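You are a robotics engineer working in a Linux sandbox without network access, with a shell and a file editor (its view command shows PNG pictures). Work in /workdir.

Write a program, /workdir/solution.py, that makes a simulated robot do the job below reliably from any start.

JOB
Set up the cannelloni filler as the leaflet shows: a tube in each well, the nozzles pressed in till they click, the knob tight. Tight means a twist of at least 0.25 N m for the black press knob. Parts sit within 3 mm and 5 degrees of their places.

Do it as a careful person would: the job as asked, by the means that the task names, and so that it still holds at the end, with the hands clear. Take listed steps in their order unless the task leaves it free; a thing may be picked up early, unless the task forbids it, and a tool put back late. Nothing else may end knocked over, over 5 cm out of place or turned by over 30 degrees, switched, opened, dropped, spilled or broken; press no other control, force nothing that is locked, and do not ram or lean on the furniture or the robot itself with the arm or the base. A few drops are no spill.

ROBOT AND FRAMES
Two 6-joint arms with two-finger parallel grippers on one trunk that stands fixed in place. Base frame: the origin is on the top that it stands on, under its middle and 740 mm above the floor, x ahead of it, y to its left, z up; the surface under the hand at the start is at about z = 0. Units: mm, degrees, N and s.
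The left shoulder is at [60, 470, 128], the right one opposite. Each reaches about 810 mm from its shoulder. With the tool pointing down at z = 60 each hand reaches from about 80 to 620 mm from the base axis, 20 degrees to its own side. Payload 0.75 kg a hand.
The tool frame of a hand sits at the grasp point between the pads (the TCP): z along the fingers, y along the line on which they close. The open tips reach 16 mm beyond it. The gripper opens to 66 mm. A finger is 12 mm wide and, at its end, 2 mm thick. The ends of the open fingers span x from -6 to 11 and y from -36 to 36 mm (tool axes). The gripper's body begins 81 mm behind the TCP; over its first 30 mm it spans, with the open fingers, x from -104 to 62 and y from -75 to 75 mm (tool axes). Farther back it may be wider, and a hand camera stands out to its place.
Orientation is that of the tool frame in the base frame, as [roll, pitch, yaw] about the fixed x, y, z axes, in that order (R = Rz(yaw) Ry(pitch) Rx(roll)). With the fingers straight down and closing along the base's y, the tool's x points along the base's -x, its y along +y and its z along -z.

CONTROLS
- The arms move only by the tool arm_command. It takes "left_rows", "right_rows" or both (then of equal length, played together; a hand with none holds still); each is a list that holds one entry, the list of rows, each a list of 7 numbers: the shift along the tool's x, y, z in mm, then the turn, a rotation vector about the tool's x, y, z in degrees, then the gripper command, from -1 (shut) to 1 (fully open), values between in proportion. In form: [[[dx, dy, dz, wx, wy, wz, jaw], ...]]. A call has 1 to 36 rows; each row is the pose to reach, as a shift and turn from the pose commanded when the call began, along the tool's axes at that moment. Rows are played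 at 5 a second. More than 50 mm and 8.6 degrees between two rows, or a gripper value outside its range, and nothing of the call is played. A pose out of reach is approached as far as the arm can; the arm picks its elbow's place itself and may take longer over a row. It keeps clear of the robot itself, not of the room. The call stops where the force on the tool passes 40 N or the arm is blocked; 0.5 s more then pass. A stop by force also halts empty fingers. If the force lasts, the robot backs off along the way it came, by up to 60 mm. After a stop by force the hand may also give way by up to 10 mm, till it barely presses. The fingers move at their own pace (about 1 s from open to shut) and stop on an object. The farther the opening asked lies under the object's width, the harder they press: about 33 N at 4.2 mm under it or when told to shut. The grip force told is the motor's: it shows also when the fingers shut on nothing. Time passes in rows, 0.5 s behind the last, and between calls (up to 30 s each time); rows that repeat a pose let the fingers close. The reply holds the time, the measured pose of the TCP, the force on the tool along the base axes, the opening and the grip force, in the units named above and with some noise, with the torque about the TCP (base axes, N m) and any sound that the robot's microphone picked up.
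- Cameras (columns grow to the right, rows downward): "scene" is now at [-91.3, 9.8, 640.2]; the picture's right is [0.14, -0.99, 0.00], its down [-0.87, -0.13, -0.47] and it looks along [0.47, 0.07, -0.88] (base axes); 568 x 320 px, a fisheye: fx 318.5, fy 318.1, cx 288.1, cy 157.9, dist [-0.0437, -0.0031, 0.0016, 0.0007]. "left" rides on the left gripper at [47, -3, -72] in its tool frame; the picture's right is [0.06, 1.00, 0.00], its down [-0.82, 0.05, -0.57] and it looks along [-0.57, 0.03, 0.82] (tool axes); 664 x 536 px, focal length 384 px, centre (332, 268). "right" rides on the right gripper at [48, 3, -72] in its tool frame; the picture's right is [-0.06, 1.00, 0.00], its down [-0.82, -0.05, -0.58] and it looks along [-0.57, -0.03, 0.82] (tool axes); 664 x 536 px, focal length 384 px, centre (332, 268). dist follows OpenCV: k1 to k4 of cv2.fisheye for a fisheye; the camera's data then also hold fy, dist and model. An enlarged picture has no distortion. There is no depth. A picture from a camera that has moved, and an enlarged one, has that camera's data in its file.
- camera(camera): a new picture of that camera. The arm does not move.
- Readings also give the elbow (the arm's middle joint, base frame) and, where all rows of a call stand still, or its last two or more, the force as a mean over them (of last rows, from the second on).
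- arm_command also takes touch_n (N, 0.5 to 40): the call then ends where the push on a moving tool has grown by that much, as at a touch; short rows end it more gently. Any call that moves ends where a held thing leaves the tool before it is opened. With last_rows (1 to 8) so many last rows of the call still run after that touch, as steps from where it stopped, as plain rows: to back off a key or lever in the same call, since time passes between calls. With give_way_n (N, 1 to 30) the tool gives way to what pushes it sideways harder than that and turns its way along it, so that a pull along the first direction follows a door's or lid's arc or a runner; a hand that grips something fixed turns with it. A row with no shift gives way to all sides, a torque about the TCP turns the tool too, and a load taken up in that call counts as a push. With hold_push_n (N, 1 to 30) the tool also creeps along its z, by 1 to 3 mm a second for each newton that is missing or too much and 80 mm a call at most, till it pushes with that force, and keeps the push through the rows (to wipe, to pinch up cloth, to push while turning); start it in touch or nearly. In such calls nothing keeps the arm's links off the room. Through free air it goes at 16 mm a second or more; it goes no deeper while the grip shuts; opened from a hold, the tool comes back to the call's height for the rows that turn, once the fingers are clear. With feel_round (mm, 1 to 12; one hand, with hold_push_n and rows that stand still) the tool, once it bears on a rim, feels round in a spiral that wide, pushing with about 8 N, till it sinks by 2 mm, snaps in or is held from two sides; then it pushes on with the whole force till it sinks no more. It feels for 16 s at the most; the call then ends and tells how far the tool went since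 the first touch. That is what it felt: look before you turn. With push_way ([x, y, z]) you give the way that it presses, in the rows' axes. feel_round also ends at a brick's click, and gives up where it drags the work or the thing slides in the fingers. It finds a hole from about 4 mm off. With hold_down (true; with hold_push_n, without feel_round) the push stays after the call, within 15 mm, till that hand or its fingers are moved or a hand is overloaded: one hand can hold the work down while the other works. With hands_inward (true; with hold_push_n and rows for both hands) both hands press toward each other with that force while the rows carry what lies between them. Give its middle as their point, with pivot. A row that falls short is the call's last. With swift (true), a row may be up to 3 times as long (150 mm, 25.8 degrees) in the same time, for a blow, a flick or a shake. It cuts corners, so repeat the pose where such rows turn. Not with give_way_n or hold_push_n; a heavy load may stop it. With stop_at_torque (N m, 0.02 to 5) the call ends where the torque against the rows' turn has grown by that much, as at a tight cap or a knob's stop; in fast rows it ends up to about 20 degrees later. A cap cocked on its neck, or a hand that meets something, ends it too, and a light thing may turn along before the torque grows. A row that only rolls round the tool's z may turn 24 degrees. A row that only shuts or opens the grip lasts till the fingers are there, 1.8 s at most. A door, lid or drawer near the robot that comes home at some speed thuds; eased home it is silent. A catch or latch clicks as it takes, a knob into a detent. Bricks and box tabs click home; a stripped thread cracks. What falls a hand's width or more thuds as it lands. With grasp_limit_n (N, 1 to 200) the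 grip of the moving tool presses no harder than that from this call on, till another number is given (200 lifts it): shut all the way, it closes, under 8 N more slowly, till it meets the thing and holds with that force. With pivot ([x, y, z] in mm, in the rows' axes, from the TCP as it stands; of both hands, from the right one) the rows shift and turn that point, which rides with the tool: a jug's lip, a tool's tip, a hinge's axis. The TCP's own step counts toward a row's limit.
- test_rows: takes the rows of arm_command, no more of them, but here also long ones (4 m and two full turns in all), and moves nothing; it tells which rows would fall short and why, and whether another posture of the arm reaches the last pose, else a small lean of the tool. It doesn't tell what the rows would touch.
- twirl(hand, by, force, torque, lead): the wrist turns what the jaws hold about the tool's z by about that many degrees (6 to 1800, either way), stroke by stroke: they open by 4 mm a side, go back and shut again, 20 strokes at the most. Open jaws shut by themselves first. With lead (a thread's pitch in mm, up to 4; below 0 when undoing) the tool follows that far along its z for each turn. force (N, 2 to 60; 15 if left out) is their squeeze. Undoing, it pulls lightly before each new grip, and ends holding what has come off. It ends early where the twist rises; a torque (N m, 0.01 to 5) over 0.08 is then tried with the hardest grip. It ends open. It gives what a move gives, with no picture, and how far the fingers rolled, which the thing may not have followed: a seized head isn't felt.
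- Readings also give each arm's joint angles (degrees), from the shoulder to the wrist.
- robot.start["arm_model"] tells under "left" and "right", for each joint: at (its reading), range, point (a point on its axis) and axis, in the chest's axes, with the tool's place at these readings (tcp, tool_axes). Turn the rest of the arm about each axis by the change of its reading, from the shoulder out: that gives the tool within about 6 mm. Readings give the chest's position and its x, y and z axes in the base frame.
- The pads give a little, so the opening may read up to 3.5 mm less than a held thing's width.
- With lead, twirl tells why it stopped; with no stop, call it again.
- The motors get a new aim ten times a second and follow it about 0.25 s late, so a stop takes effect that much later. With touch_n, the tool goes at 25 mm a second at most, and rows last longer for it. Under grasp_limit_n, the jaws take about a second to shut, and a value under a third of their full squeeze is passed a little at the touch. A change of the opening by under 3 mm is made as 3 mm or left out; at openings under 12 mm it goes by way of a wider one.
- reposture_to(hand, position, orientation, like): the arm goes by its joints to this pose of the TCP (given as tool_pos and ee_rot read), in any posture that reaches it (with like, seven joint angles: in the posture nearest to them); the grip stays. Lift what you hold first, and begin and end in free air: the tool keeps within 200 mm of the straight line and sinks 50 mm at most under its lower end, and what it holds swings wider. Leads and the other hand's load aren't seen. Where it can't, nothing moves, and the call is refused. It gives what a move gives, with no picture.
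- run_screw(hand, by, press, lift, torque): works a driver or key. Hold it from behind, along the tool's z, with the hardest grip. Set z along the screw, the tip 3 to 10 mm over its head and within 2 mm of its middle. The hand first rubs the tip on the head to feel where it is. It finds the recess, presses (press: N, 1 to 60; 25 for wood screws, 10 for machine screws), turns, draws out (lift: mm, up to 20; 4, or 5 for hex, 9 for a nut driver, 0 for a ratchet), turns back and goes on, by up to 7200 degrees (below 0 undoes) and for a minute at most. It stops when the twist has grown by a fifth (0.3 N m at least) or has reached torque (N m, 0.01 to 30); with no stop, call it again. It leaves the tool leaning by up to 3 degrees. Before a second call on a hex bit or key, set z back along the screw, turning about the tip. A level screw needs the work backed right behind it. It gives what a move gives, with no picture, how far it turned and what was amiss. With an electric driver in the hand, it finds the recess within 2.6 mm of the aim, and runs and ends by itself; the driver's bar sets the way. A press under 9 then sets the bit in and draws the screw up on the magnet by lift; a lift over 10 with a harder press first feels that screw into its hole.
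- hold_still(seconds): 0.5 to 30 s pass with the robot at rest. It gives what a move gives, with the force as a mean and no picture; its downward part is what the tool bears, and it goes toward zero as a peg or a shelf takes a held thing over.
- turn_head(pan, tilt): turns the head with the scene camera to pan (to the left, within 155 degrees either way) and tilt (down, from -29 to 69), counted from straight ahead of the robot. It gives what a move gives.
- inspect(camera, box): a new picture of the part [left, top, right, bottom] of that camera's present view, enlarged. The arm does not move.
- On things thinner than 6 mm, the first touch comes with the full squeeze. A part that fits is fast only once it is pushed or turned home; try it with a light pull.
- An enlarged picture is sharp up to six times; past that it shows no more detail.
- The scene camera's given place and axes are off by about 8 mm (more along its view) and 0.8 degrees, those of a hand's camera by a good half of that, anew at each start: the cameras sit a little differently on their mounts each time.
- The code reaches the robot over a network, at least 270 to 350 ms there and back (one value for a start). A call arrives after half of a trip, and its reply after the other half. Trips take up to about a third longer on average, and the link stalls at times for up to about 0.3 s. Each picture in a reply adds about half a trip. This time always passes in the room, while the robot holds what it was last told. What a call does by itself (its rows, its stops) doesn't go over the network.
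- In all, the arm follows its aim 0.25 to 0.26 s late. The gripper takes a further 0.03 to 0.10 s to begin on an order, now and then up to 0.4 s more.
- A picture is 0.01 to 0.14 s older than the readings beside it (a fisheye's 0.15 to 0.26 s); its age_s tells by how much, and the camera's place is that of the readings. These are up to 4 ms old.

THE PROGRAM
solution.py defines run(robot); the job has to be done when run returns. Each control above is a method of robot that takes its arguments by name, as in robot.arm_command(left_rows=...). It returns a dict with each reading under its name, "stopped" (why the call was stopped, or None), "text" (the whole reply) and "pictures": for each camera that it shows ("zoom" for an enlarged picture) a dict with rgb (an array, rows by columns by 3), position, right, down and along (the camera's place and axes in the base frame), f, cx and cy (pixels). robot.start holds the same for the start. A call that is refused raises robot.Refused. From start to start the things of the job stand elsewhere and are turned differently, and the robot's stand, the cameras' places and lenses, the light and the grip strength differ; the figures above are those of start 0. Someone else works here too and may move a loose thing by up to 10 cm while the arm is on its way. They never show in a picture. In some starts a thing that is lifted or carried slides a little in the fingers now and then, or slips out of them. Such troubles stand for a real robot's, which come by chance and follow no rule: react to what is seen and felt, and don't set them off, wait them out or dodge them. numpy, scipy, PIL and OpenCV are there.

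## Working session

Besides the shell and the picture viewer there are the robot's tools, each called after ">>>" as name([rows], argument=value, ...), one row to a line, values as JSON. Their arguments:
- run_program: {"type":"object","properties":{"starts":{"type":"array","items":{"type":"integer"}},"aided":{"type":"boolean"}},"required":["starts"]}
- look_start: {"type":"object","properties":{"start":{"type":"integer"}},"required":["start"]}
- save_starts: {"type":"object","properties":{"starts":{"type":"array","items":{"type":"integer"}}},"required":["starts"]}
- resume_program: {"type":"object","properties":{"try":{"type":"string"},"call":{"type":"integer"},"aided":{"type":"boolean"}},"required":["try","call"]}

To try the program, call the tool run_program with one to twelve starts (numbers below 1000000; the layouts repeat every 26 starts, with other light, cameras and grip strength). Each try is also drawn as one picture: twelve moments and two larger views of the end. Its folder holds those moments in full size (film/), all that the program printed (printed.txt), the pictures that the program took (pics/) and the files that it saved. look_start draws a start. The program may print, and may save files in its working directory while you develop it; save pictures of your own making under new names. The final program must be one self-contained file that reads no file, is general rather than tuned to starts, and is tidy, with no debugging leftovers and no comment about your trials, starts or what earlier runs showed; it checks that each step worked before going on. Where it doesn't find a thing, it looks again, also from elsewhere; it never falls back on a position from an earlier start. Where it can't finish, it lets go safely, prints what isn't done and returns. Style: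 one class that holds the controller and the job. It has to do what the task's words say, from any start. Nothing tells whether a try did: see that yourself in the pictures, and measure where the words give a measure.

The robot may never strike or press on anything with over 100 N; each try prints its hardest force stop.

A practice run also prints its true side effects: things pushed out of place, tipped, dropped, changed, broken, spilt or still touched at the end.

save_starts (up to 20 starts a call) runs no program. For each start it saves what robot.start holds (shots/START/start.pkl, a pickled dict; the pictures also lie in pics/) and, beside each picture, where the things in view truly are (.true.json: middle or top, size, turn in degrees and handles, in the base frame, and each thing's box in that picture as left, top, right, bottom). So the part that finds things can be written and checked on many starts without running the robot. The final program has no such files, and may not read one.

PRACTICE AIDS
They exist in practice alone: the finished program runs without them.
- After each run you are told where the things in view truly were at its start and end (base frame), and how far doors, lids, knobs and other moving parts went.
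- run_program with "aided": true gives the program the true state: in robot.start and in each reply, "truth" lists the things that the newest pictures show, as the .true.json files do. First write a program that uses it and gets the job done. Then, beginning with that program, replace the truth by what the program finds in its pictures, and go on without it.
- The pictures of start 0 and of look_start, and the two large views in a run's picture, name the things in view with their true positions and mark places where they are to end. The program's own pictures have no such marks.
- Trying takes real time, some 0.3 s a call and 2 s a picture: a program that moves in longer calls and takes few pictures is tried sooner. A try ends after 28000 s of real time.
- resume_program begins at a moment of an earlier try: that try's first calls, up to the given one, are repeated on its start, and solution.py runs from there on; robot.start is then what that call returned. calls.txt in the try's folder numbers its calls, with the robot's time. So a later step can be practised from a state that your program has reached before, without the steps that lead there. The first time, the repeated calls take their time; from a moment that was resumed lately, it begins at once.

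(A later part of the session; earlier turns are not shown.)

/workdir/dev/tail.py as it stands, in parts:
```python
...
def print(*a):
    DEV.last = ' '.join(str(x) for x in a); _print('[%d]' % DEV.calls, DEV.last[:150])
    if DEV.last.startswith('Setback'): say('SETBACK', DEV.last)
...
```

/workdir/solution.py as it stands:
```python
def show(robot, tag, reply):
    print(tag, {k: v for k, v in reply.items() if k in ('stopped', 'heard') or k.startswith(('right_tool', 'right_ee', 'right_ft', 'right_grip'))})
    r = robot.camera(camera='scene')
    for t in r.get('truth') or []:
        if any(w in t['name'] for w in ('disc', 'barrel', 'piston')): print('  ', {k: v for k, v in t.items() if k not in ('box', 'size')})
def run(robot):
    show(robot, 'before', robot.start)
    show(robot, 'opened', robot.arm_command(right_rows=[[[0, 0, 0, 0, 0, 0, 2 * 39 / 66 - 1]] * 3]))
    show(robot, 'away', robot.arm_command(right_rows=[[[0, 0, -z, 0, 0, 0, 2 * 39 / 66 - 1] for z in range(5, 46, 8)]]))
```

>>> resume_program(try="082_start324", call=481, aided=true)

```text
start 324: the program ran to its end; ended at 1068 s after 5 calls; force stops 0; side effects: none; picture: runs/090_start324/film.png
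truly, at the start (base frame, mm): cannelloni tube middle [175.0, 151.0, 45.0], turned 114.0 degrees; cannelloni tube middle [269.0, 71.0, 45.0], turned -174.0 degrees; cannelloni tube middle [244.0, 225.0, 45.0], turned -79.0 degrees; cannelloni tube middle [118.0, 355.0, 45.0], turned 170.0 degrees; cannelloni tube middle [104.0, 39.0, 45.0], turned -144.0 degrees; cannelloni tube middle [328.0, 135.0, 45.0], turned -163.0 degrees; black spacer sleeve middle [312.0, 240.0, 48.0], turned -135.0 degrees; white nozzle disc middle [482.0, 258.0, 15.0], turned 9.0 degrees; clear barrel middle [250.0, -526.0, 28.0], turned -63.0 degrees; blue piston middle [405.0, -292.0, 20.0], turned -90.0 degrees; red nozzle middle [102.0, -167.0, 10.0], turned -60.0 degrees; red nozzle middle [204.0, 35.0, 10.0], turned 111.0 degrees; red nozzle middle [56.0, -333.0, 10.0], turned -168.0 degrees; red nozzle middle [189.0, -326.0, 10.0], turned 96.0 degrees; red nozzle middle [114.0, -280.0, 10.0], turned -168.0 degrees; red nozzle middle [84.0, -107.0, 10.0], turned 7.0 degrees
truly, at the end (base frame, mm): cannelloni tube middle [231.0, -67.0, 59.0], turned 15.0 degrees; cannelloni tube middle [231.0, -115.0, 59.0], turned -79.0 degrees; white nozzle disc middle [275.0, -90.0, 125.0], turned -90.0 degrees; clear barrel middle [275.0, -89.0, 145.0], turned -159.0 degrees; blue piston middle [276.0, -88.0, 183.0], turned -100.0 degrees; red nozzle middle [232.0, -115.0, 111.0], turned -129.0 degrees; red nozzle middle [232.0, -65.0, 111.0], turned 137.0 degrees; black press knob middle [506.0, -454.0, 10.0], turned -80.0 degrees; filler foot middle [275.0, -90.0, 99.0], turned -90.0 degrees; nozzle block middle [261.0, -290.0, 17.0], turned -94.0 degrees; leaflet middle [584.0, -91.0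, 133.0], turned -90.0 degrees
before {'stopped': None, 'right_tool_pos': [277.8, -98.3, 234.3], 'right_ee_rot': [-174.4, -24.3, 101.2], 'right_ft_force': [-2.3, -1.2, -0.4], 'right_grip_width': 28.6}
   {'name': 'white nozzle disc', 'centre': [275.0, -90.0, 125.0], 'yaw': -90.0, 'tilt': 0, 'foot_top_z': [110.0, 140.0]}
   {'name': 'clear barrel', 'centre': [275.0, -89.0, 145.0], 'yaw': -159.0, 'tilt': 0, 'foot_top_z': [118.0, 173.0]}
   {'name': 'blue piston', 'centre': [275.0, -91.0, 212.0], 'yaw': -100.0, 'tilt': 2, 'foot_top_z': [189.0, 235.0]}
opened {'stopped': None, 'right_tool_pos': [277.0, -98.7, 233.5], 'right_ee_rot': [-174.0, -24.1, 101.1], 'right_ft_force': [-3.6, -3.6, -2.4], 'right_grip_width': 38.6}
   {'name': 'white nozzle disc', 'centre': [275.0, -90.0, 125.0], 'yaw': -90.0, 'tilt': 0, 'foot_top_z': [110.0, 140.0]}
   {'name': 'clear barrel', 'centre': [275.0, -89.0, 145.0], 'yaw': -159.0, 'tilt': 0, 'foot_top_z': [118.0, 173.0]}
   {'name': 'blue piston', 'centre': [276.0, -88.0, 183.0], 'yaw': -100.0, 'tilt': 11, 'foot_top_z': [149.0, 218.0]}
away {'stopped': None, 'right_tool_pos': [286.1, -114.0, 263.1], 'right_ee_rot': [-172.8, -23.3, 100.8], 'right_ft_force': [0.2, 1.6, -3.2], 'right_grip_width': 38.6}
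   {'name': 'white nozzle disc', 'centre': [275.0, -90.0, 125.0], 'yaw': -90.0, 'tilt': 0, 'foot_top_z': [110.0, 140.0]}
   {'name': 'clear barrel', 'centre': [275.0, -89.0, 145.0], 'yaw': -159.0, 'tilt': 0, 'foot_top_z': [118.0, 173.0]}
   {'name': 'blue piston', 'centre': [276.0, -88.0, 183.0], 'yaw': -100.0, 'tilt': 11, 'foot_top_z': [149.0, 218.0]}
```

```bash
cd /workdir && cp dev/final_v4.py solution.py && for r in 081_start312 082_start324 083_start337; do cmp solution.py runs/$r/solution.py && echo "identical to $r"; done; python -c "import solution; print(solution.run)"; grep -c "^class " solution.py; grep -n "open(\|pickle\|truth\|DEV" solution.py; tail -3 solution.py
```

```text
identical to 081_start312
identical to 082_start324
identical to 083_start337
<function run at 0x7f5fbb9b98a0>
1

def run(robot):
    Filler(robot).work()
```

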